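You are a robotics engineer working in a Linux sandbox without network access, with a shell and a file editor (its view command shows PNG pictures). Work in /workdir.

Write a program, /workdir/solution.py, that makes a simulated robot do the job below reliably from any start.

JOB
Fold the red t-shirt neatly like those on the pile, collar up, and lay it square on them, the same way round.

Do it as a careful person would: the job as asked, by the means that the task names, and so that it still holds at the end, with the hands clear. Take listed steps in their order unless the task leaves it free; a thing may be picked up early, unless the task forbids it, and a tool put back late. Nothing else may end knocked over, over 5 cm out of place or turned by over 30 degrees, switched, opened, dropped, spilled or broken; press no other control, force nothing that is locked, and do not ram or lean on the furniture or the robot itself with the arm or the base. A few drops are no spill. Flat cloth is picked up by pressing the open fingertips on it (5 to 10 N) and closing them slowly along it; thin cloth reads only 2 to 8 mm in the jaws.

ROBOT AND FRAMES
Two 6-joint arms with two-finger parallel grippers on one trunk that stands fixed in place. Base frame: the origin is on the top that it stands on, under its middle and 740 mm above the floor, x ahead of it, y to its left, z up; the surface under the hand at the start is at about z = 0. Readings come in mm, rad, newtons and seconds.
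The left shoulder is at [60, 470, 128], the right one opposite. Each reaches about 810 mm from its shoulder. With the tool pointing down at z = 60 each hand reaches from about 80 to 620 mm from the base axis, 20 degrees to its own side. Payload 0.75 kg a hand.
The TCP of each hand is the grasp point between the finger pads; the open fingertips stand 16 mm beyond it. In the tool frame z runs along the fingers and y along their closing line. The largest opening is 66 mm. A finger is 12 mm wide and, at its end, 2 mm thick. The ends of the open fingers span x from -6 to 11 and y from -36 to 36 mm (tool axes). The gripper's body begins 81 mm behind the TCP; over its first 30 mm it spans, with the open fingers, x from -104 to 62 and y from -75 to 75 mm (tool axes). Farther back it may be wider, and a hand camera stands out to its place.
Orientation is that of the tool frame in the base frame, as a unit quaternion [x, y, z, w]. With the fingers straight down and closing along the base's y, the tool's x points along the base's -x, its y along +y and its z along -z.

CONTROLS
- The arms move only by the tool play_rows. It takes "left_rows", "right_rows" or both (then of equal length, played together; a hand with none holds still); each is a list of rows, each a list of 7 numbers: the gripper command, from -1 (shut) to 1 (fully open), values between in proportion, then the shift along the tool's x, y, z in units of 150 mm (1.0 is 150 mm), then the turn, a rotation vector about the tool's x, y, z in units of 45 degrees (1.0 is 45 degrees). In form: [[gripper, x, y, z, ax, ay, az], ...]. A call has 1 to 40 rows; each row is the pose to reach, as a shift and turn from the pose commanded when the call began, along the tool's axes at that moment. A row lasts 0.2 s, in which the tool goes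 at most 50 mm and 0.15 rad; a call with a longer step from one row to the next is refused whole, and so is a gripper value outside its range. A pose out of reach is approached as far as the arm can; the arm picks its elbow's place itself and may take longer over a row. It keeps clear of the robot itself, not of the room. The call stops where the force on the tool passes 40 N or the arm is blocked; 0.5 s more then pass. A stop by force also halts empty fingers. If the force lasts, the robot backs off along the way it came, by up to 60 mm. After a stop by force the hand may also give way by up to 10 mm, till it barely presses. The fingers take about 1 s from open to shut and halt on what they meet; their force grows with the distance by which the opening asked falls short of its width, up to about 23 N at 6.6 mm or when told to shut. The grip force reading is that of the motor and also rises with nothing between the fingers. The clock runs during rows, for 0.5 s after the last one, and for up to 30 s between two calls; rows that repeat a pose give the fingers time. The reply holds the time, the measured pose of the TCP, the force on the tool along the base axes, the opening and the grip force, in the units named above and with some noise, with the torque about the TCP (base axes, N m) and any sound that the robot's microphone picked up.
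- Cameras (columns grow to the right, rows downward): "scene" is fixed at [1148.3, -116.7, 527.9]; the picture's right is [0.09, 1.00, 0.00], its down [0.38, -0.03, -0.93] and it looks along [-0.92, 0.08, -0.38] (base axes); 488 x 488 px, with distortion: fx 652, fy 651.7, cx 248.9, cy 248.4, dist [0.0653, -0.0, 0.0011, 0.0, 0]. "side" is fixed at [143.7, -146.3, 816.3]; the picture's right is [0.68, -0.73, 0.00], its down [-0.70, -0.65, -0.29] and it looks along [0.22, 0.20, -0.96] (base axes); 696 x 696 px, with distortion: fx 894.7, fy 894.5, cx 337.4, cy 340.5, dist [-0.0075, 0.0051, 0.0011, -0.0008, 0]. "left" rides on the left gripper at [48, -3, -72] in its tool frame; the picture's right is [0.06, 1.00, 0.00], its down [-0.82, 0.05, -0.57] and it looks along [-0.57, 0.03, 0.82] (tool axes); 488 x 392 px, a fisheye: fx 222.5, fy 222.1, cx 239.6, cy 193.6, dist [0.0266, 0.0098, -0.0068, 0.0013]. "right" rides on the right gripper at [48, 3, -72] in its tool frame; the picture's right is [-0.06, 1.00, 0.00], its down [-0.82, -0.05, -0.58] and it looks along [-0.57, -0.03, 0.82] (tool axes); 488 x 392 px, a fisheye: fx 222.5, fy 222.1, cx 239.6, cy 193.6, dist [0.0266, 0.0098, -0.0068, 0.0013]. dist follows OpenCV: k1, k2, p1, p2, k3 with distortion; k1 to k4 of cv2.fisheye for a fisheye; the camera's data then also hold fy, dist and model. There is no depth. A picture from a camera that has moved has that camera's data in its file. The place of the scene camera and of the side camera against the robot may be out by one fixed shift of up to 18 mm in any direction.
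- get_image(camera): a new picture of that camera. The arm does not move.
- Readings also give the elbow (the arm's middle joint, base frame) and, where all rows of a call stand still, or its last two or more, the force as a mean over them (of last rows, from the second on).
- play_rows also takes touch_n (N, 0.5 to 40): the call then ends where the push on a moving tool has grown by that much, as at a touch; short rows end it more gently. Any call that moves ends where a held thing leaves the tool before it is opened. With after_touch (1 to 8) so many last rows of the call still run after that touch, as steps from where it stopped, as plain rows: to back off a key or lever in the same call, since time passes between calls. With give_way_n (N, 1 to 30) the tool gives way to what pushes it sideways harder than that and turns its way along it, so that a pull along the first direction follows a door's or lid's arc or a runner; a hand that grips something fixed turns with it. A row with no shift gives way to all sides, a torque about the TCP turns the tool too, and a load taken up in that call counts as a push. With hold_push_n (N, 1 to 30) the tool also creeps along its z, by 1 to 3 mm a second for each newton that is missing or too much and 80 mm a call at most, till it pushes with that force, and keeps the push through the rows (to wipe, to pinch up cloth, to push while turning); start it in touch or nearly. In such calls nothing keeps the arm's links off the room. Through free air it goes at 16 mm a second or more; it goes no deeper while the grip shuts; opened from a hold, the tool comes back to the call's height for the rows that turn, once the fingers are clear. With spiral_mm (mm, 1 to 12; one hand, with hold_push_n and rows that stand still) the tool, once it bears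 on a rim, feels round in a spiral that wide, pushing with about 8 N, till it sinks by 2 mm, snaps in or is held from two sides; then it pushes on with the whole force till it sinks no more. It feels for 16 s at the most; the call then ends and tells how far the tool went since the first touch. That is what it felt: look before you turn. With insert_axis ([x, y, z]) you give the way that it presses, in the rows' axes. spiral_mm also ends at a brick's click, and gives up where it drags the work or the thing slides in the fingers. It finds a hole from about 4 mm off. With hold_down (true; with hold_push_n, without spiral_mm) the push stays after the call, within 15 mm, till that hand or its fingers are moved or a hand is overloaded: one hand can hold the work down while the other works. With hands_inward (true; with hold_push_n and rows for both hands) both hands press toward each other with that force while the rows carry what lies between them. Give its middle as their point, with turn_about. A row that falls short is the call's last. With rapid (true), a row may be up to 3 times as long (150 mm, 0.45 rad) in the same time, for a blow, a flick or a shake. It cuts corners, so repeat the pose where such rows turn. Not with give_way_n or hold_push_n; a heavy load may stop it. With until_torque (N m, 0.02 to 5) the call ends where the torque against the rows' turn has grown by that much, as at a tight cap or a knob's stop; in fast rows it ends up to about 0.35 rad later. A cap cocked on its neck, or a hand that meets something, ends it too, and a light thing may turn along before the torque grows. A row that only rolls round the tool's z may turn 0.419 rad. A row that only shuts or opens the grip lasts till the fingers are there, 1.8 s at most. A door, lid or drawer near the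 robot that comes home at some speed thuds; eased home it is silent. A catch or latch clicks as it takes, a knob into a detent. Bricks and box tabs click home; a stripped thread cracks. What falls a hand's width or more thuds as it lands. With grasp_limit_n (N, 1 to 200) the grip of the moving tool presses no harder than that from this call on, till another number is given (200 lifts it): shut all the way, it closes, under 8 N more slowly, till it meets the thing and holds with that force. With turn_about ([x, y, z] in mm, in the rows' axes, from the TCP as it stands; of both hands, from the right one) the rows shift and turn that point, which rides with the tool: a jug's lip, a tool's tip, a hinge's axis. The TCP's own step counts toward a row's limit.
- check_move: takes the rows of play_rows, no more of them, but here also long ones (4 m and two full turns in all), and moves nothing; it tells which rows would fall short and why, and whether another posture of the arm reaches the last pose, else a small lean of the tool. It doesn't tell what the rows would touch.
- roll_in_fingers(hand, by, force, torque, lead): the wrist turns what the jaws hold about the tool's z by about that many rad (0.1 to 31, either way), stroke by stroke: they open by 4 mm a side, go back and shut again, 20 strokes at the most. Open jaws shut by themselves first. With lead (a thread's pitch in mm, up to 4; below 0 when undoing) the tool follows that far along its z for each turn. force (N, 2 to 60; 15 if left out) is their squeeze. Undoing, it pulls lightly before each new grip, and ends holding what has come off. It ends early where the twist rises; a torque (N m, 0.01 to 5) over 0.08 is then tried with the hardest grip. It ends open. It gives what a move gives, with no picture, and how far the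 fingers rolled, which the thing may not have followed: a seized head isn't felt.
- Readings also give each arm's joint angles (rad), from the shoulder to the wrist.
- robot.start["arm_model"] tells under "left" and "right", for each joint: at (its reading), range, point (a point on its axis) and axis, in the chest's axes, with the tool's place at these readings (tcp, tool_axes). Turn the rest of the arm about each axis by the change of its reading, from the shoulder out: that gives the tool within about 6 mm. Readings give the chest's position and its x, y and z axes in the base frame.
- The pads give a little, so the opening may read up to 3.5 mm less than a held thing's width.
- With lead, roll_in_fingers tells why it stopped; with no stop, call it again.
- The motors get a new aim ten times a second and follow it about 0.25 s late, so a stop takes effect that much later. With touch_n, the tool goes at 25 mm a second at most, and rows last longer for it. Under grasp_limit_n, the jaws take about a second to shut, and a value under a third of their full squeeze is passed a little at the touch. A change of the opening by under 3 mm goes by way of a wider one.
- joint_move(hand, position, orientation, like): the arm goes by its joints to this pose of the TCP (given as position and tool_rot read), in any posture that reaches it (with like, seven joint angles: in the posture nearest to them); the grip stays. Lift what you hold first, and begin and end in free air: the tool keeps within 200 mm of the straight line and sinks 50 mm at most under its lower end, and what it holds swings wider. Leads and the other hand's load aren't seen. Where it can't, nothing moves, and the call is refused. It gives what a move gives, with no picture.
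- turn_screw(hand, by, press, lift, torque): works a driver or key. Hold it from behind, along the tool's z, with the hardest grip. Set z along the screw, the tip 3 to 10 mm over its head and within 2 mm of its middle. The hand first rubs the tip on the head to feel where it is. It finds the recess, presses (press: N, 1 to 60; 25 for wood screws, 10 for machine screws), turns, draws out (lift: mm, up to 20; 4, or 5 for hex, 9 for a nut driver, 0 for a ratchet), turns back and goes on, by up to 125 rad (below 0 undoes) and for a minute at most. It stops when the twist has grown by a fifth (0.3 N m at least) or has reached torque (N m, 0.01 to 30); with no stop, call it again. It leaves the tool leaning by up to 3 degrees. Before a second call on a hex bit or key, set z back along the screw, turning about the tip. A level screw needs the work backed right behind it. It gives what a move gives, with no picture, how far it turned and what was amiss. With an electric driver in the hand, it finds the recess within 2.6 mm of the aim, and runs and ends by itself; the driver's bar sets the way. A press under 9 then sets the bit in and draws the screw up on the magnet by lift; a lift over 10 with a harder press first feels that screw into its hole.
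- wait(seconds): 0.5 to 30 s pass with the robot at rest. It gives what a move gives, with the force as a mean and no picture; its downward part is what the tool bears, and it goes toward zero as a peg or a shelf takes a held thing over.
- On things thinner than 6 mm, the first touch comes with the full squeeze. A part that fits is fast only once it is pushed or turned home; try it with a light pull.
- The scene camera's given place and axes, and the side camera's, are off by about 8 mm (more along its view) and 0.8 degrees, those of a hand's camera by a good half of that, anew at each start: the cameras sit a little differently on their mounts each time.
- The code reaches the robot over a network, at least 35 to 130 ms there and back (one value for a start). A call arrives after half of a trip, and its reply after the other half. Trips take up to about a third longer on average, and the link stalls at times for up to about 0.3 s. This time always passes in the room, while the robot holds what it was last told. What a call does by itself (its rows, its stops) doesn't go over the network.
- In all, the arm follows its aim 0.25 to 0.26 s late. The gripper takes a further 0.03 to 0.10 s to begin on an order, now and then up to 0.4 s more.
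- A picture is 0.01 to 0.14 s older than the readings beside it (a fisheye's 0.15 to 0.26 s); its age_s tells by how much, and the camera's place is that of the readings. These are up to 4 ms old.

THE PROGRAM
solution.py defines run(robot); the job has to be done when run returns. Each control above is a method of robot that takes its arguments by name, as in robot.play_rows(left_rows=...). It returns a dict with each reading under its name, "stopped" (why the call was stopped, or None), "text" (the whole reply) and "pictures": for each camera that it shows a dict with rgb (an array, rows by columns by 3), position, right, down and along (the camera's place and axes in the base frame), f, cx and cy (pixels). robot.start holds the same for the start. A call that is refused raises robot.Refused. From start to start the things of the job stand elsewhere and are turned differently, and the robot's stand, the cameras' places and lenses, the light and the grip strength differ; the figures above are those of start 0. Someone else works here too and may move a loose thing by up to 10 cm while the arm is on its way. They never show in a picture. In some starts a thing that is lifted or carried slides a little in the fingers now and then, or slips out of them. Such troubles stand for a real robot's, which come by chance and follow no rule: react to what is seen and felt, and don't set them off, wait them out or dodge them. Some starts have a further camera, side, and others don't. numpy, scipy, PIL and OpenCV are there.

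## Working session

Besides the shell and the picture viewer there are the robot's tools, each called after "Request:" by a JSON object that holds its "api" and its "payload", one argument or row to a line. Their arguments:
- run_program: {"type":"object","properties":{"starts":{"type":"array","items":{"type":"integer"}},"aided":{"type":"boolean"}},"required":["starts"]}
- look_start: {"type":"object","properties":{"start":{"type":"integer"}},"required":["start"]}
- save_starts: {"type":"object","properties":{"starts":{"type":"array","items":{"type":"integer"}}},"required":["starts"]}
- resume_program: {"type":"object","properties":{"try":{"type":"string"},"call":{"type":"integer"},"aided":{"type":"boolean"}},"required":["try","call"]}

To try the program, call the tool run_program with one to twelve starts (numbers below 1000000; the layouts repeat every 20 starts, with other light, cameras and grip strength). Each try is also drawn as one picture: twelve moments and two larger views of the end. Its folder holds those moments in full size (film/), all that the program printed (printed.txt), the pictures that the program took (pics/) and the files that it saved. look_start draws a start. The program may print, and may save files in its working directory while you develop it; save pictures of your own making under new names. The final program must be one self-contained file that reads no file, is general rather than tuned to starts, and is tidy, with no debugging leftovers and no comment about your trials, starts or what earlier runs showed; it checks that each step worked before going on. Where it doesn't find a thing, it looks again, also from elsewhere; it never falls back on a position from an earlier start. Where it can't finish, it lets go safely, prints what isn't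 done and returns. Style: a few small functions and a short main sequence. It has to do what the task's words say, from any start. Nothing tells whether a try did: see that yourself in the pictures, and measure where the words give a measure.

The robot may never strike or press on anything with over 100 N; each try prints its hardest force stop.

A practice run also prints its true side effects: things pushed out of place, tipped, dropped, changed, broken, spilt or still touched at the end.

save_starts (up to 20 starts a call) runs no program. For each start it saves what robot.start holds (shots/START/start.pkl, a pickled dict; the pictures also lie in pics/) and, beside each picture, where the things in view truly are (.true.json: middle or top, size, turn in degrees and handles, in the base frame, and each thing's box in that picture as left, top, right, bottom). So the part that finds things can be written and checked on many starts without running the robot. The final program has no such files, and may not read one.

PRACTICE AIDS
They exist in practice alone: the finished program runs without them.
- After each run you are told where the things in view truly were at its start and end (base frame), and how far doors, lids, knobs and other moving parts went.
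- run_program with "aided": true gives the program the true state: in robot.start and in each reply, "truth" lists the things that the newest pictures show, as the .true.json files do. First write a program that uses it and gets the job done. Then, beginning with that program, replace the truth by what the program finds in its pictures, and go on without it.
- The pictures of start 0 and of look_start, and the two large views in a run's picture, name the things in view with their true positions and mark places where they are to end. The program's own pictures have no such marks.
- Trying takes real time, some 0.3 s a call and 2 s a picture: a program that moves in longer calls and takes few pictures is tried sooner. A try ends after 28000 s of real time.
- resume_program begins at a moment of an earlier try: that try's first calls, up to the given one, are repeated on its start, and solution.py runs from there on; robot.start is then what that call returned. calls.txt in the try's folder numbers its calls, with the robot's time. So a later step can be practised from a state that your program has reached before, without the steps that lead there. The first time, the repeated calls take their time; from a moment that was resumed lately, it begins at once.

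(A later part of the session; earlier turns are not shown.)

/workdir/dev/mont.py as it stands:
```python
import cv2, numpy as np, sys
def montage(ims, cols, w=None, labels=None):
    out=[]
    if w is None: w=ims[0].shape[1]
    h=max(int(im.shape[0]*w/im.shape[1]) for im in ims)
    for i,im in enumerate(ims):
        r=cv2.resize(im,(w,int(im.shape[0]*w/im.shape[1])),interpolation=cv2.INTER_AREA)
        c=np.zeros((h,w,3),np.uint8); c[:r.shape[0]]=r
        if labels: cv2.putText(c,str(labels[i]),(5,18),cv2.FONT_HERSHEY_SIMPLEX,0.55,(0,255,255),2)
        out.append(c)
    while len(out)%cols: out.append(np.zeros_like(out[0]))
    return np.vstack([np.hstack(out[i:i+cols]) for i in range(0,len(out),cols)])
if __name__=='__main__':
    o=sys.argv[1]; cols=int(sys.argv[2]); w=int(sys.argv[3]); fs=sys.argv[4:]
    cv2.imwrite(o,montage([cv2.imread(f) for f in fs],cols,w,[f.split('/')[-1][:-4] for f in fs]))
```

```bash
cd /workdir; for s in 8 19 11 18 9 3 13 12 7 0; do echo "== $s"; grep -h "MEAS\|reach\|stopped\|place error" runs/008_start$s/log.txt | cut -c1-200; done; python3 - <<'E'
import cv2,numpy as np,os
rows=[]
S=[8,19,11,18,9,3,13,12,7,0]
for t in ('1strip','4packet','9done'):
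    r=[]
    for s in S:
        f=f'/workdir/runs/008_start{s}/m_{t}.png'
        im=cv2.imread(f) if os.path.exists(f) else np.zeros((520,340,3),np.uint8)
        if t!='1strip': im=im[90:430]
        im=cv2.resize(im,None,fx=.58,fy=.58,interpolation=cv2.INTER_AREA); cv2.putText(im,str(s),(3,15),0,.5,(0,255,255),1)
        r.append(im)
    rows.append(np.hstack(r))
cv2.imwrite('/workdir/view/a.png',np.vstack(rows))
E
```

```text
== 8
layout 8 place error [3.5 2.6] -0.2
MEAS 1strip [299.4 -87. ] 61.5 [444.9 183.4] [  0  80 155 120]
MEAS 9done [285.8 308.2] 6.9 [220.3 200.5] [70 85 61 31]
== 19
layout 19 place error [ 7.3 -7.7] 1.2
MEAS 1strip [306.5 -16.9] -60.8 [444.9 187.4] [ 47   0  72 174]
MEAS 9done [346.5 361.4] 15.0 [229.8 215. ] [38 80 23 28]
== 11
layout 11 place error [-4.6  0.5] -0.1
MEAS 1strip [300.2   6.5] -61.2 [445.1 188.8] [ 29   0 137 179]
MEAS 9done [351.  389.3] -26.0 [274.1 198. ] [18  6  8 51]
== 18
layout 18 place error [1.  0.4] 0.3
MEAS 1strip [299.8  -9.6] 60.6 [444.9 183.7] [  0  75 114 107]
MEAS 9done [353.7 439.7] 30.1 [222.3 217.5] [41 63 12  9]
== 9
layout 9 place error [0.9 4.2] -0.7
MEAS 1strip [298.9  -4.2] 61.2 [445. 185.] [  0  80 120 111]
MEAS 4packet [286.5 179.3] -22.0 [212.7 202.2] [66 82 71 64]
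MEAS 9done [350.1 423.2] -18.3 [212.5 230.7] [51 72 74 56]
== 3
layout 3 place error [-4.7 -0.1] -0.1
MEAS 1strip [305.    4.3] -60.3 [445.  183.1] [ 25   0 126 166]
MEAS 4packet [307.8 156.5] -11.9 [212.  202.3] [64 87 26 59]
MEAS 9done [329.5 413.6] -3.2 [197.9 230.5] [70 85 29 49]
== 13
layout 13 place error [ 1.7 -0.9] -0.2
MEAS 1strip [299.3   7.6] -60.5 [445.1 186. ] [ 30   0 123 175]
MEAS 4packet [365.4 196.8] 6.0 [222.  200.5] [67 65 98 82]
MEAS 9done [328.1 470.7] 2.7 [212.8 214.5] [74 63 84 42]
== 12
layout 12 place error [ 5.8 10. ] -0.6
MEAS 1strip [295.8  -6.8] 60.3 [444.9 183.9] [  0  79 101 105]
MEAS 4packet [359.1 178.7] 3.3 [215.6 212.4] [67 65 27 26]
MEAS 9done [381.4 418.8] -5.2 [233.9 180.3] [37 16 82 23]
== 7
layout 7 place error [0.4 6.1] -0.6
MEAS 1strip [303.8   3.1] -59.3 [445.  182.2] [ 21   0  69 160]
MEAS 4packet [338.9 192.5] -7.0 [220.6 197.6] [65 86 42 73]
MEAS 9done [354.2 459.6] -0.4 [226.1 216.3] [63 60 73 56]
== 0
layout 0 place error [-2.3  0.5] -0.1
MEAS 1strip [294.3 -72.5] 59.3 [444.9 193.8] [  0  76 137 105]
MEAS 4packet [362.6 100.9] 15.6 [206.9 213.8] [62 85 56  7]
MEAS 9done [391.8 340.7] 10.5 [231.1 217.3] [60 73 77 61]
```

View /workdir/view/a.png

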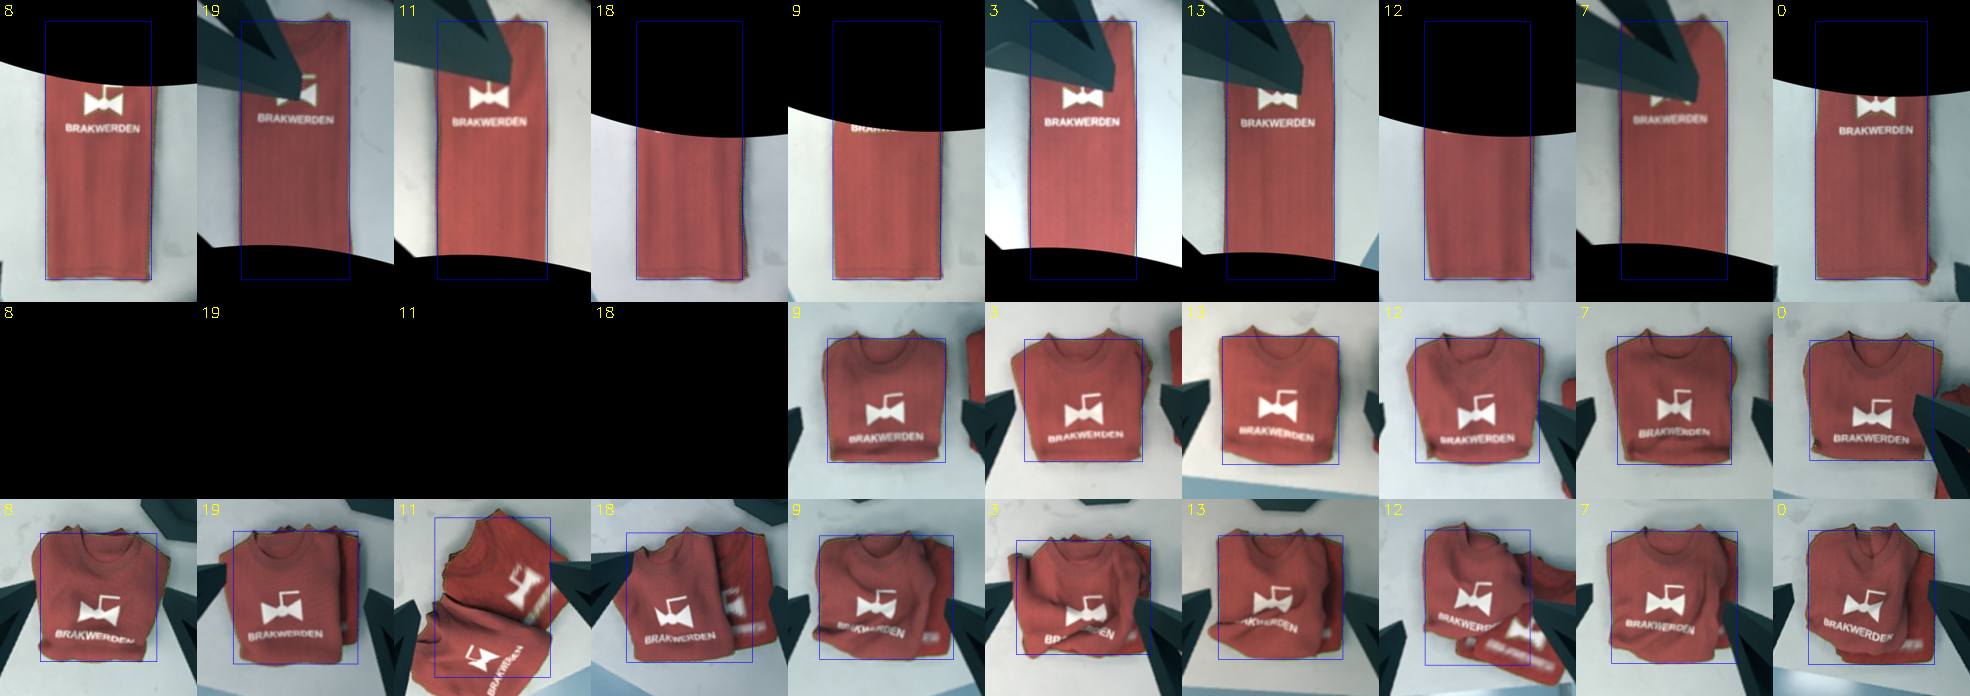

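View /workdir/runs/008_start8/film.png

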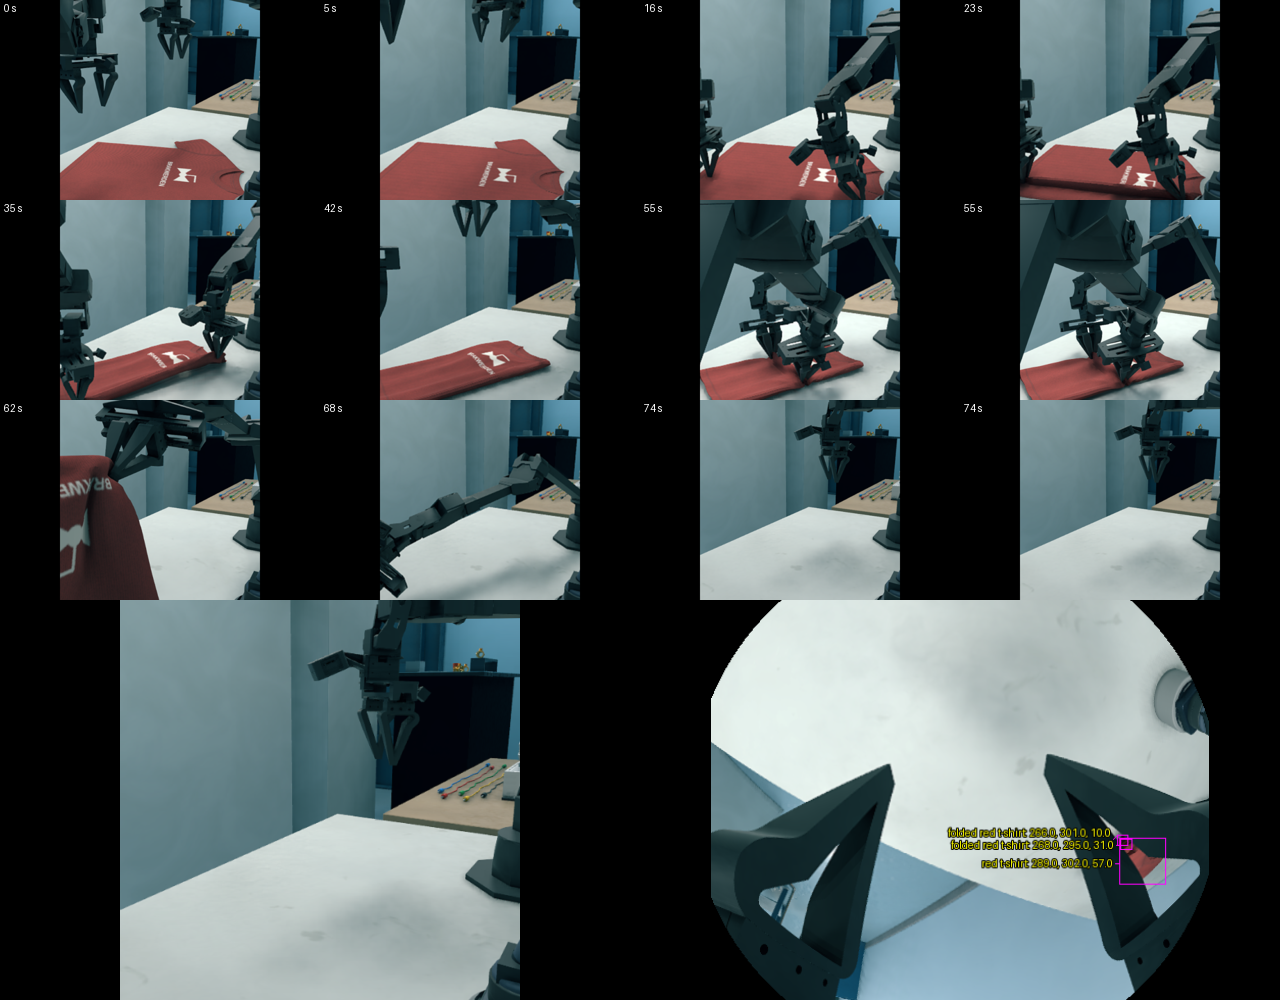

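```bash
cd /workdir; python3 dev/mont.py view/a.png 4 450 runs/008_start{3,13,7,12}/s_3hang_scene.png runs/008_start{3,13,7}/s_6climb_right.png runs/008_start8/s_9done_right.png; cat runs/008_start13/log.txt | grep -v survey | cut -c1-200 | sed -n 5,32p
```

```text
layout 13 place error [ 1.7 -0.9] -0.2
!plan 0.6 -1 ('left', 'right') [ 0.  0.  0. 15.]
t=14.2 real=22 | l [106. -65.  72.] e=[-0.  1.  9.] F=[-0. -0.  3.] w=53.1 | r [466. -28.  70.] e=[-3. -3.  8.] F=[2. 2. 3.] w=52.8  
t=15.6 real=26 | l [106. -67.  20.] e=[-1. -1. -1.] F=[ 0. -1.  5.] w=53.1 | r [468. -23.  20.] e=[ 0.  1. -0.] F=[0. 1. 2.] w=52.8  
t=16.9 real=39 | l [106. -68.  20.] e=[-1. -2. -1.] F=[ 0. -0. 10.] w=52.9 | r [469. -22.  19.] e=[ 1.  2. -2.] F=[-8. -8.  9.] w=52.8  
t=22.5 real=104 | l [108. -68.  20.] e=[ 1. -2. -1.] F=[-0.  1. 10.] w=3.4 | r [472. -20.  19.] e=[ 3.  4. -2.] F=[-1. -1.  9.] w=4.7  
t=28.9 real=177 | l [142. 116. 369.] e=[  1.  -6. -12.] F=[ 0. -1. -4.] w=3.3 | r [ 332. -196.  372.] e=[ 5.  5. -9.] F=[7. 7. 6.] w=4.5  
t=35.5 real=245 | l [148. 125.  37.] e=[ 2. -0. -1.] F=[ 0. -1.  3.] w=3.3 | r [ 329. -197.   29.] e=[-2. -0. -9.] F=[ 5.  6. -2.] w=4.5  
t=36.5 real=255 | l [146. 126.  35.] e=[-0.  1. -3.] F=[ 1. -2.  2.] w=19.4 | r [ 329. -197.   29.] e=[-3. -0. -9.] F=[ 4.  4. -2.] w=19.6  
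t=37.6 real=266 | l [135. 123.  93.] e=[ -0.   4. -13.] F=[ 1. -1. -4.] w=19.4 | r [ 319. -205.   94.] e=[ -2.  -3. -12.] F=[ 1.  0. -4.] w=19.6  
t=44.0 real=273 | l [248. 272. 224.] e=[-2.  2.  4.] F=[-2.  0. -3.] w=66.2 | r [299. -24. 354.] e=[-4. -3. 10.] F=[-4. -9. -7.] w=65.9  
MEAS 1strip [299.3   7.6] -60.5 [445.1 186. ] [ 30   0 123 175]
t=49.6 real=280 | l [367.  49.  70.] e=[ 2. -1.  5.] F=[ 0. -1.  3.] w=49.1 | r [230. -24.  69.] e=[0. 3. 5.] F=[1. 0. 3.] w=49.2  
t=51.0 real=286 | l [365.  49.  24.] e=[-0. -0.  1.] F=[ 1. -0.  3.] w=49.1 | r [228. -27.  24.] e=[-1.  1.  1.] F=[-0.  1.  5.] w=49.3  
t=52.4 real=297 | l [365.  48.  20.] e=[-0. -2. -3.] F=[ 4. -2. 12.] w=49.3 | r [229. -25.  23.] e=[-0.  2. -0.] F=[-1. -2. 10.] w=49.3  
t=54.5 real=327 | l [364.  47.  20.] e=[-1. -3. -3.] F=[-4.  4.  7.] w=5.1 | r [231. -25.  23.] e=[ 2.  3. -0.] F=[ 0. -3. 10.] w=7.1  
SNAP 2pinch {'centre': [288.0, 18.0, 7.0], 'top_z': 30.0, 'own_corners': [[352.0, -180.0, 2.0], [405.0, -145.0, 1.0], [202.0, 70.0, 1.0], [291.0, 125.0, 11.0]], 'neck': [198.0, 175.0, 2.0]}
t=60.2 real=394 | l [216. 269. 276.] e=[-1. -2. -1.] F=[ 4. -2.  3.] w=4.7 | r [222. 118. 257.] e=[  1.   1. -18.] F=[ 1.  1. -1.] w=6.3  
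SNAP 3hang {'centre': [219.0, 201.0, 164.0], 'top_z': 279.0, 'own_corners': [[235.0, 156.0, 45.0], [242.0, 243.0, 65.0], [237.0, 233.0, 100.0], [217.0, 221.0, 102.0]], 'neck': [189.0, 215.0, 59.0]}
t=64.5 real=454 | l [434. 280.  38.] e=[-4.  2. -4.] F=[-6.  1.  2.] w=4.7 | r [435. 123.  28.] e=[ -5.  -1. -12.] F=[-8. -8.  4.] w=6.3  
t=65.9 real=476 | l [434. 280.  38.] e=[-4.  1. -5.] F=[ 0. -1. -0.] w=22.9 | r [441. 121.  28.] e=[  1.  -3. -11.] F=[1. 1. 4.] w=22.9  
t=67.0 real=491 | l [446. 280. 101.] e=[ -3.   1. -14.] F=[ 1. -0. -3.] w=22.9 | r [448. 119.  69.] e=[ -3.  -4. -42.] F=[ 2.  3. -4.] w=22.9  
t=71.4 real=496 | l [321. 200. 323.] e=[-1. -0.  8.] F=[-6.  5. -6.] w=65.5 | r [ 250. -271.  233.] e=[ 0. -1. 13.] F=[4. 5. 2.] w=65.8  
MEAS 4packet [365.4 196.8] 6.0 [222.  200.5] [67 65 98 82]
t=74.2 real=500 | r [300. -85. 198.] e=[ 0. -5. -2.] F=[-1. -4. -1.] w=65.8  
t=77.0 real=502 | l [359. 261.  79.] e=[-0. -1.  3.] F=[ 1. -0.  3.] w=65.5  
t=78.4 real=508 | l [359. 262.  34.] e=[1. 0. 0.] F=[-0. -1.  3.] w=65.5  
t=79.7 real=524 | l [360. 261.  27.] e=[ 1. -1. -7.] F=[ 1. -2.  6.] w=65.5  
```

View /workdir/view/a.png

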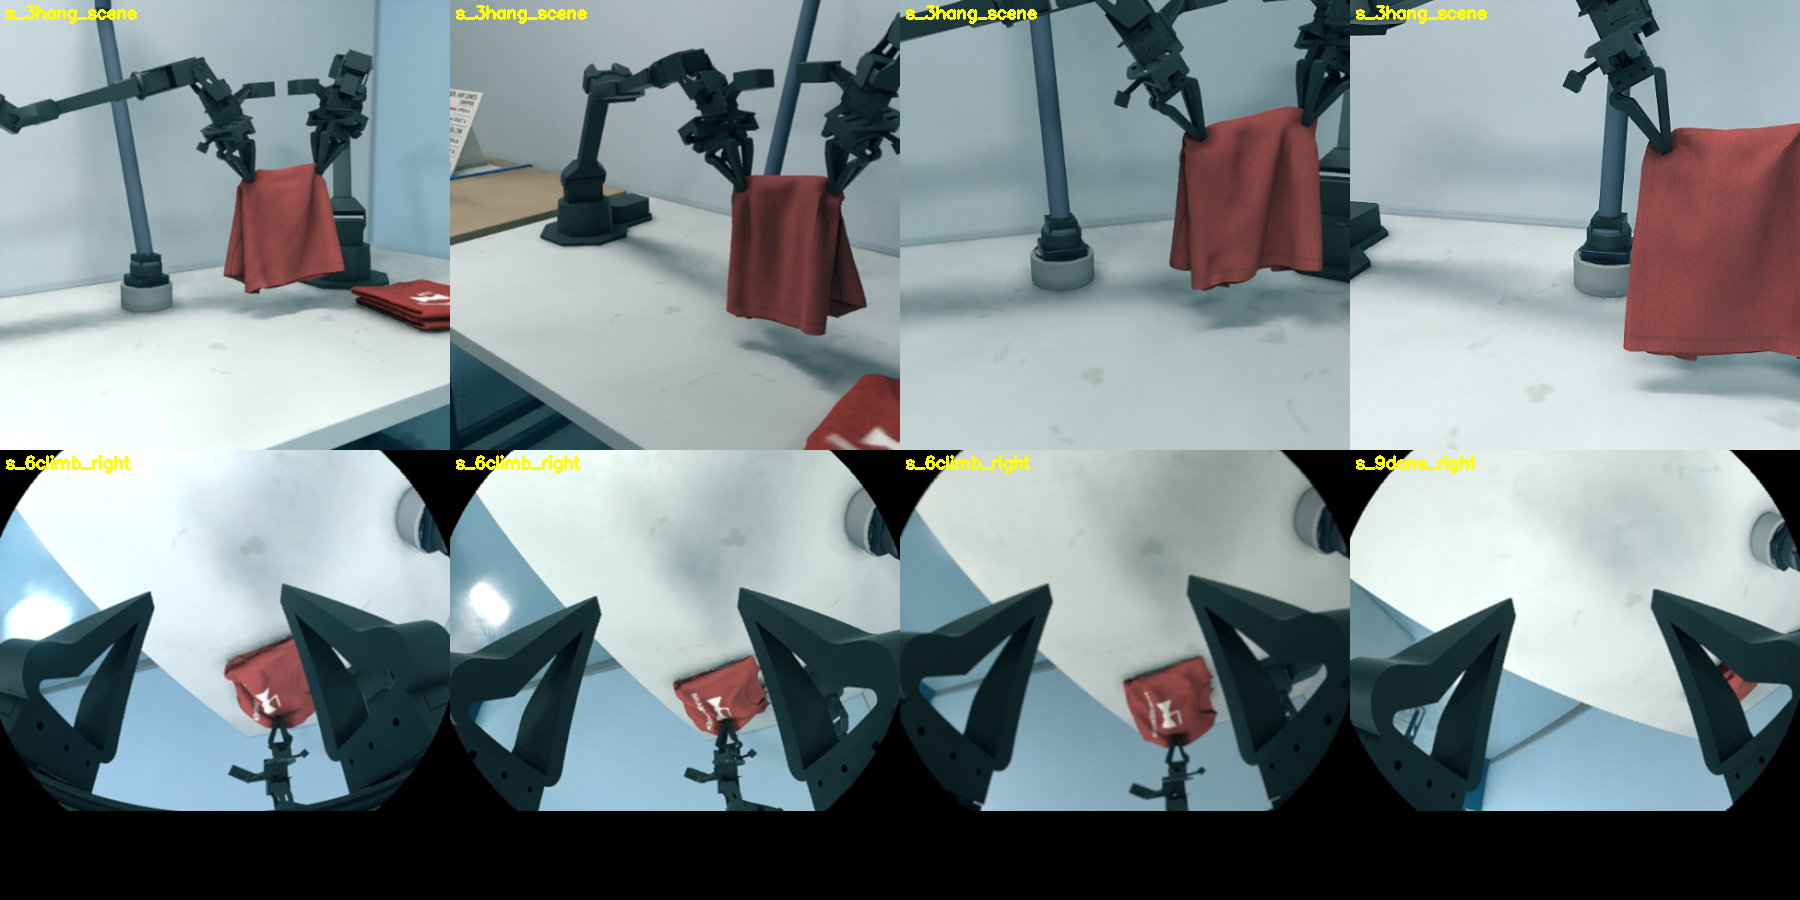

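```bash
cd /workdir; grep SNAP runs/008_start8/log.txt; ls runs/008_start13/film runs/008_start13/pics | head -60; python3 dev/mont.py view/a.png 4 480 runs/008_start{13,3,7,12}/film/*08*.png shots/{6,17,4,16}/pics/000_scene.png 2>&1 | tail -1
```

```text
SNAP 2pinch {'centre': [290.0, -97.0, 7.0], 'top_z': 30.0, 'own_corners': [[399.0, 70.0, 2.0], [361.0, 95.0, 2.0], [285.0, -206.0, 5.0], [220.0, -157.0, 1.0]], 'neck': [199.0, -253.0, 2.0]}
SNAP 3hang {'centre': [144.0, 293.0, 208.0], 'top_z': 313.0, 'own_corners': [[168.0, 264.0, 103.0], [159.0, 355.0, 90.0], [143.0, 298.0, 135.0], [156.0, 308.0, 158.0]], 'neck': [117.0, 303.0, 103.0]}
SNAP 9done {'centre': [289.0, 302.0, 57.0], 'top_z': 84.0, 'own_corners': [[213.0, 254.0, 51.0], [212.0, 386.0, 45.0], [212.0, 313.0, 43.0], [244.0, 291.0, 54.0]], 'neck': [175.0, 305.0, 43.0]}
runs/008_start13/film:
00_0s.png
01_14s.png
02_22s.png
03_35s.png
04_50s.png
05_55s.png
06_60s.png
07_66s.png
08_77s.png
09_85s.png
10_93s.png
11_93s.png

runs/008_start13/pics:
000_left.json
000_left.png
000_right.json
000_right.png
000_scene.json
000_scene.png
000_side.json
000_side.png
002_left.json
002_left.png
003_right.json
003_right.png
005_left.json
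005_left.png
006_right.json
006_right.png
009_left.json
009_left.png
010_right.json
010_right.png
012_left.json
012_left.png
013_right.json
013_right.png
028_right.json
028_right.png
034_scene.json
034_scene.png
037_scene.json
037_scene.png
044_left.json
044_left.png
053_scene.json
053_scene.png
054_right.json
054_right.png
060_left.json
060_left.png
061_scene.json
061_scene.png
062_right.json
062_right.png
```

```bash
cd /workdir; python3 dev/mont.py view/a.png 4 480 runs/008_start{13,3,7,12}/film/08*.png shots/{6,17,4,16}/pics/000_scene.png shots/{6,17,4,2}/pics/000_side.png
```

```text
(no output)
```

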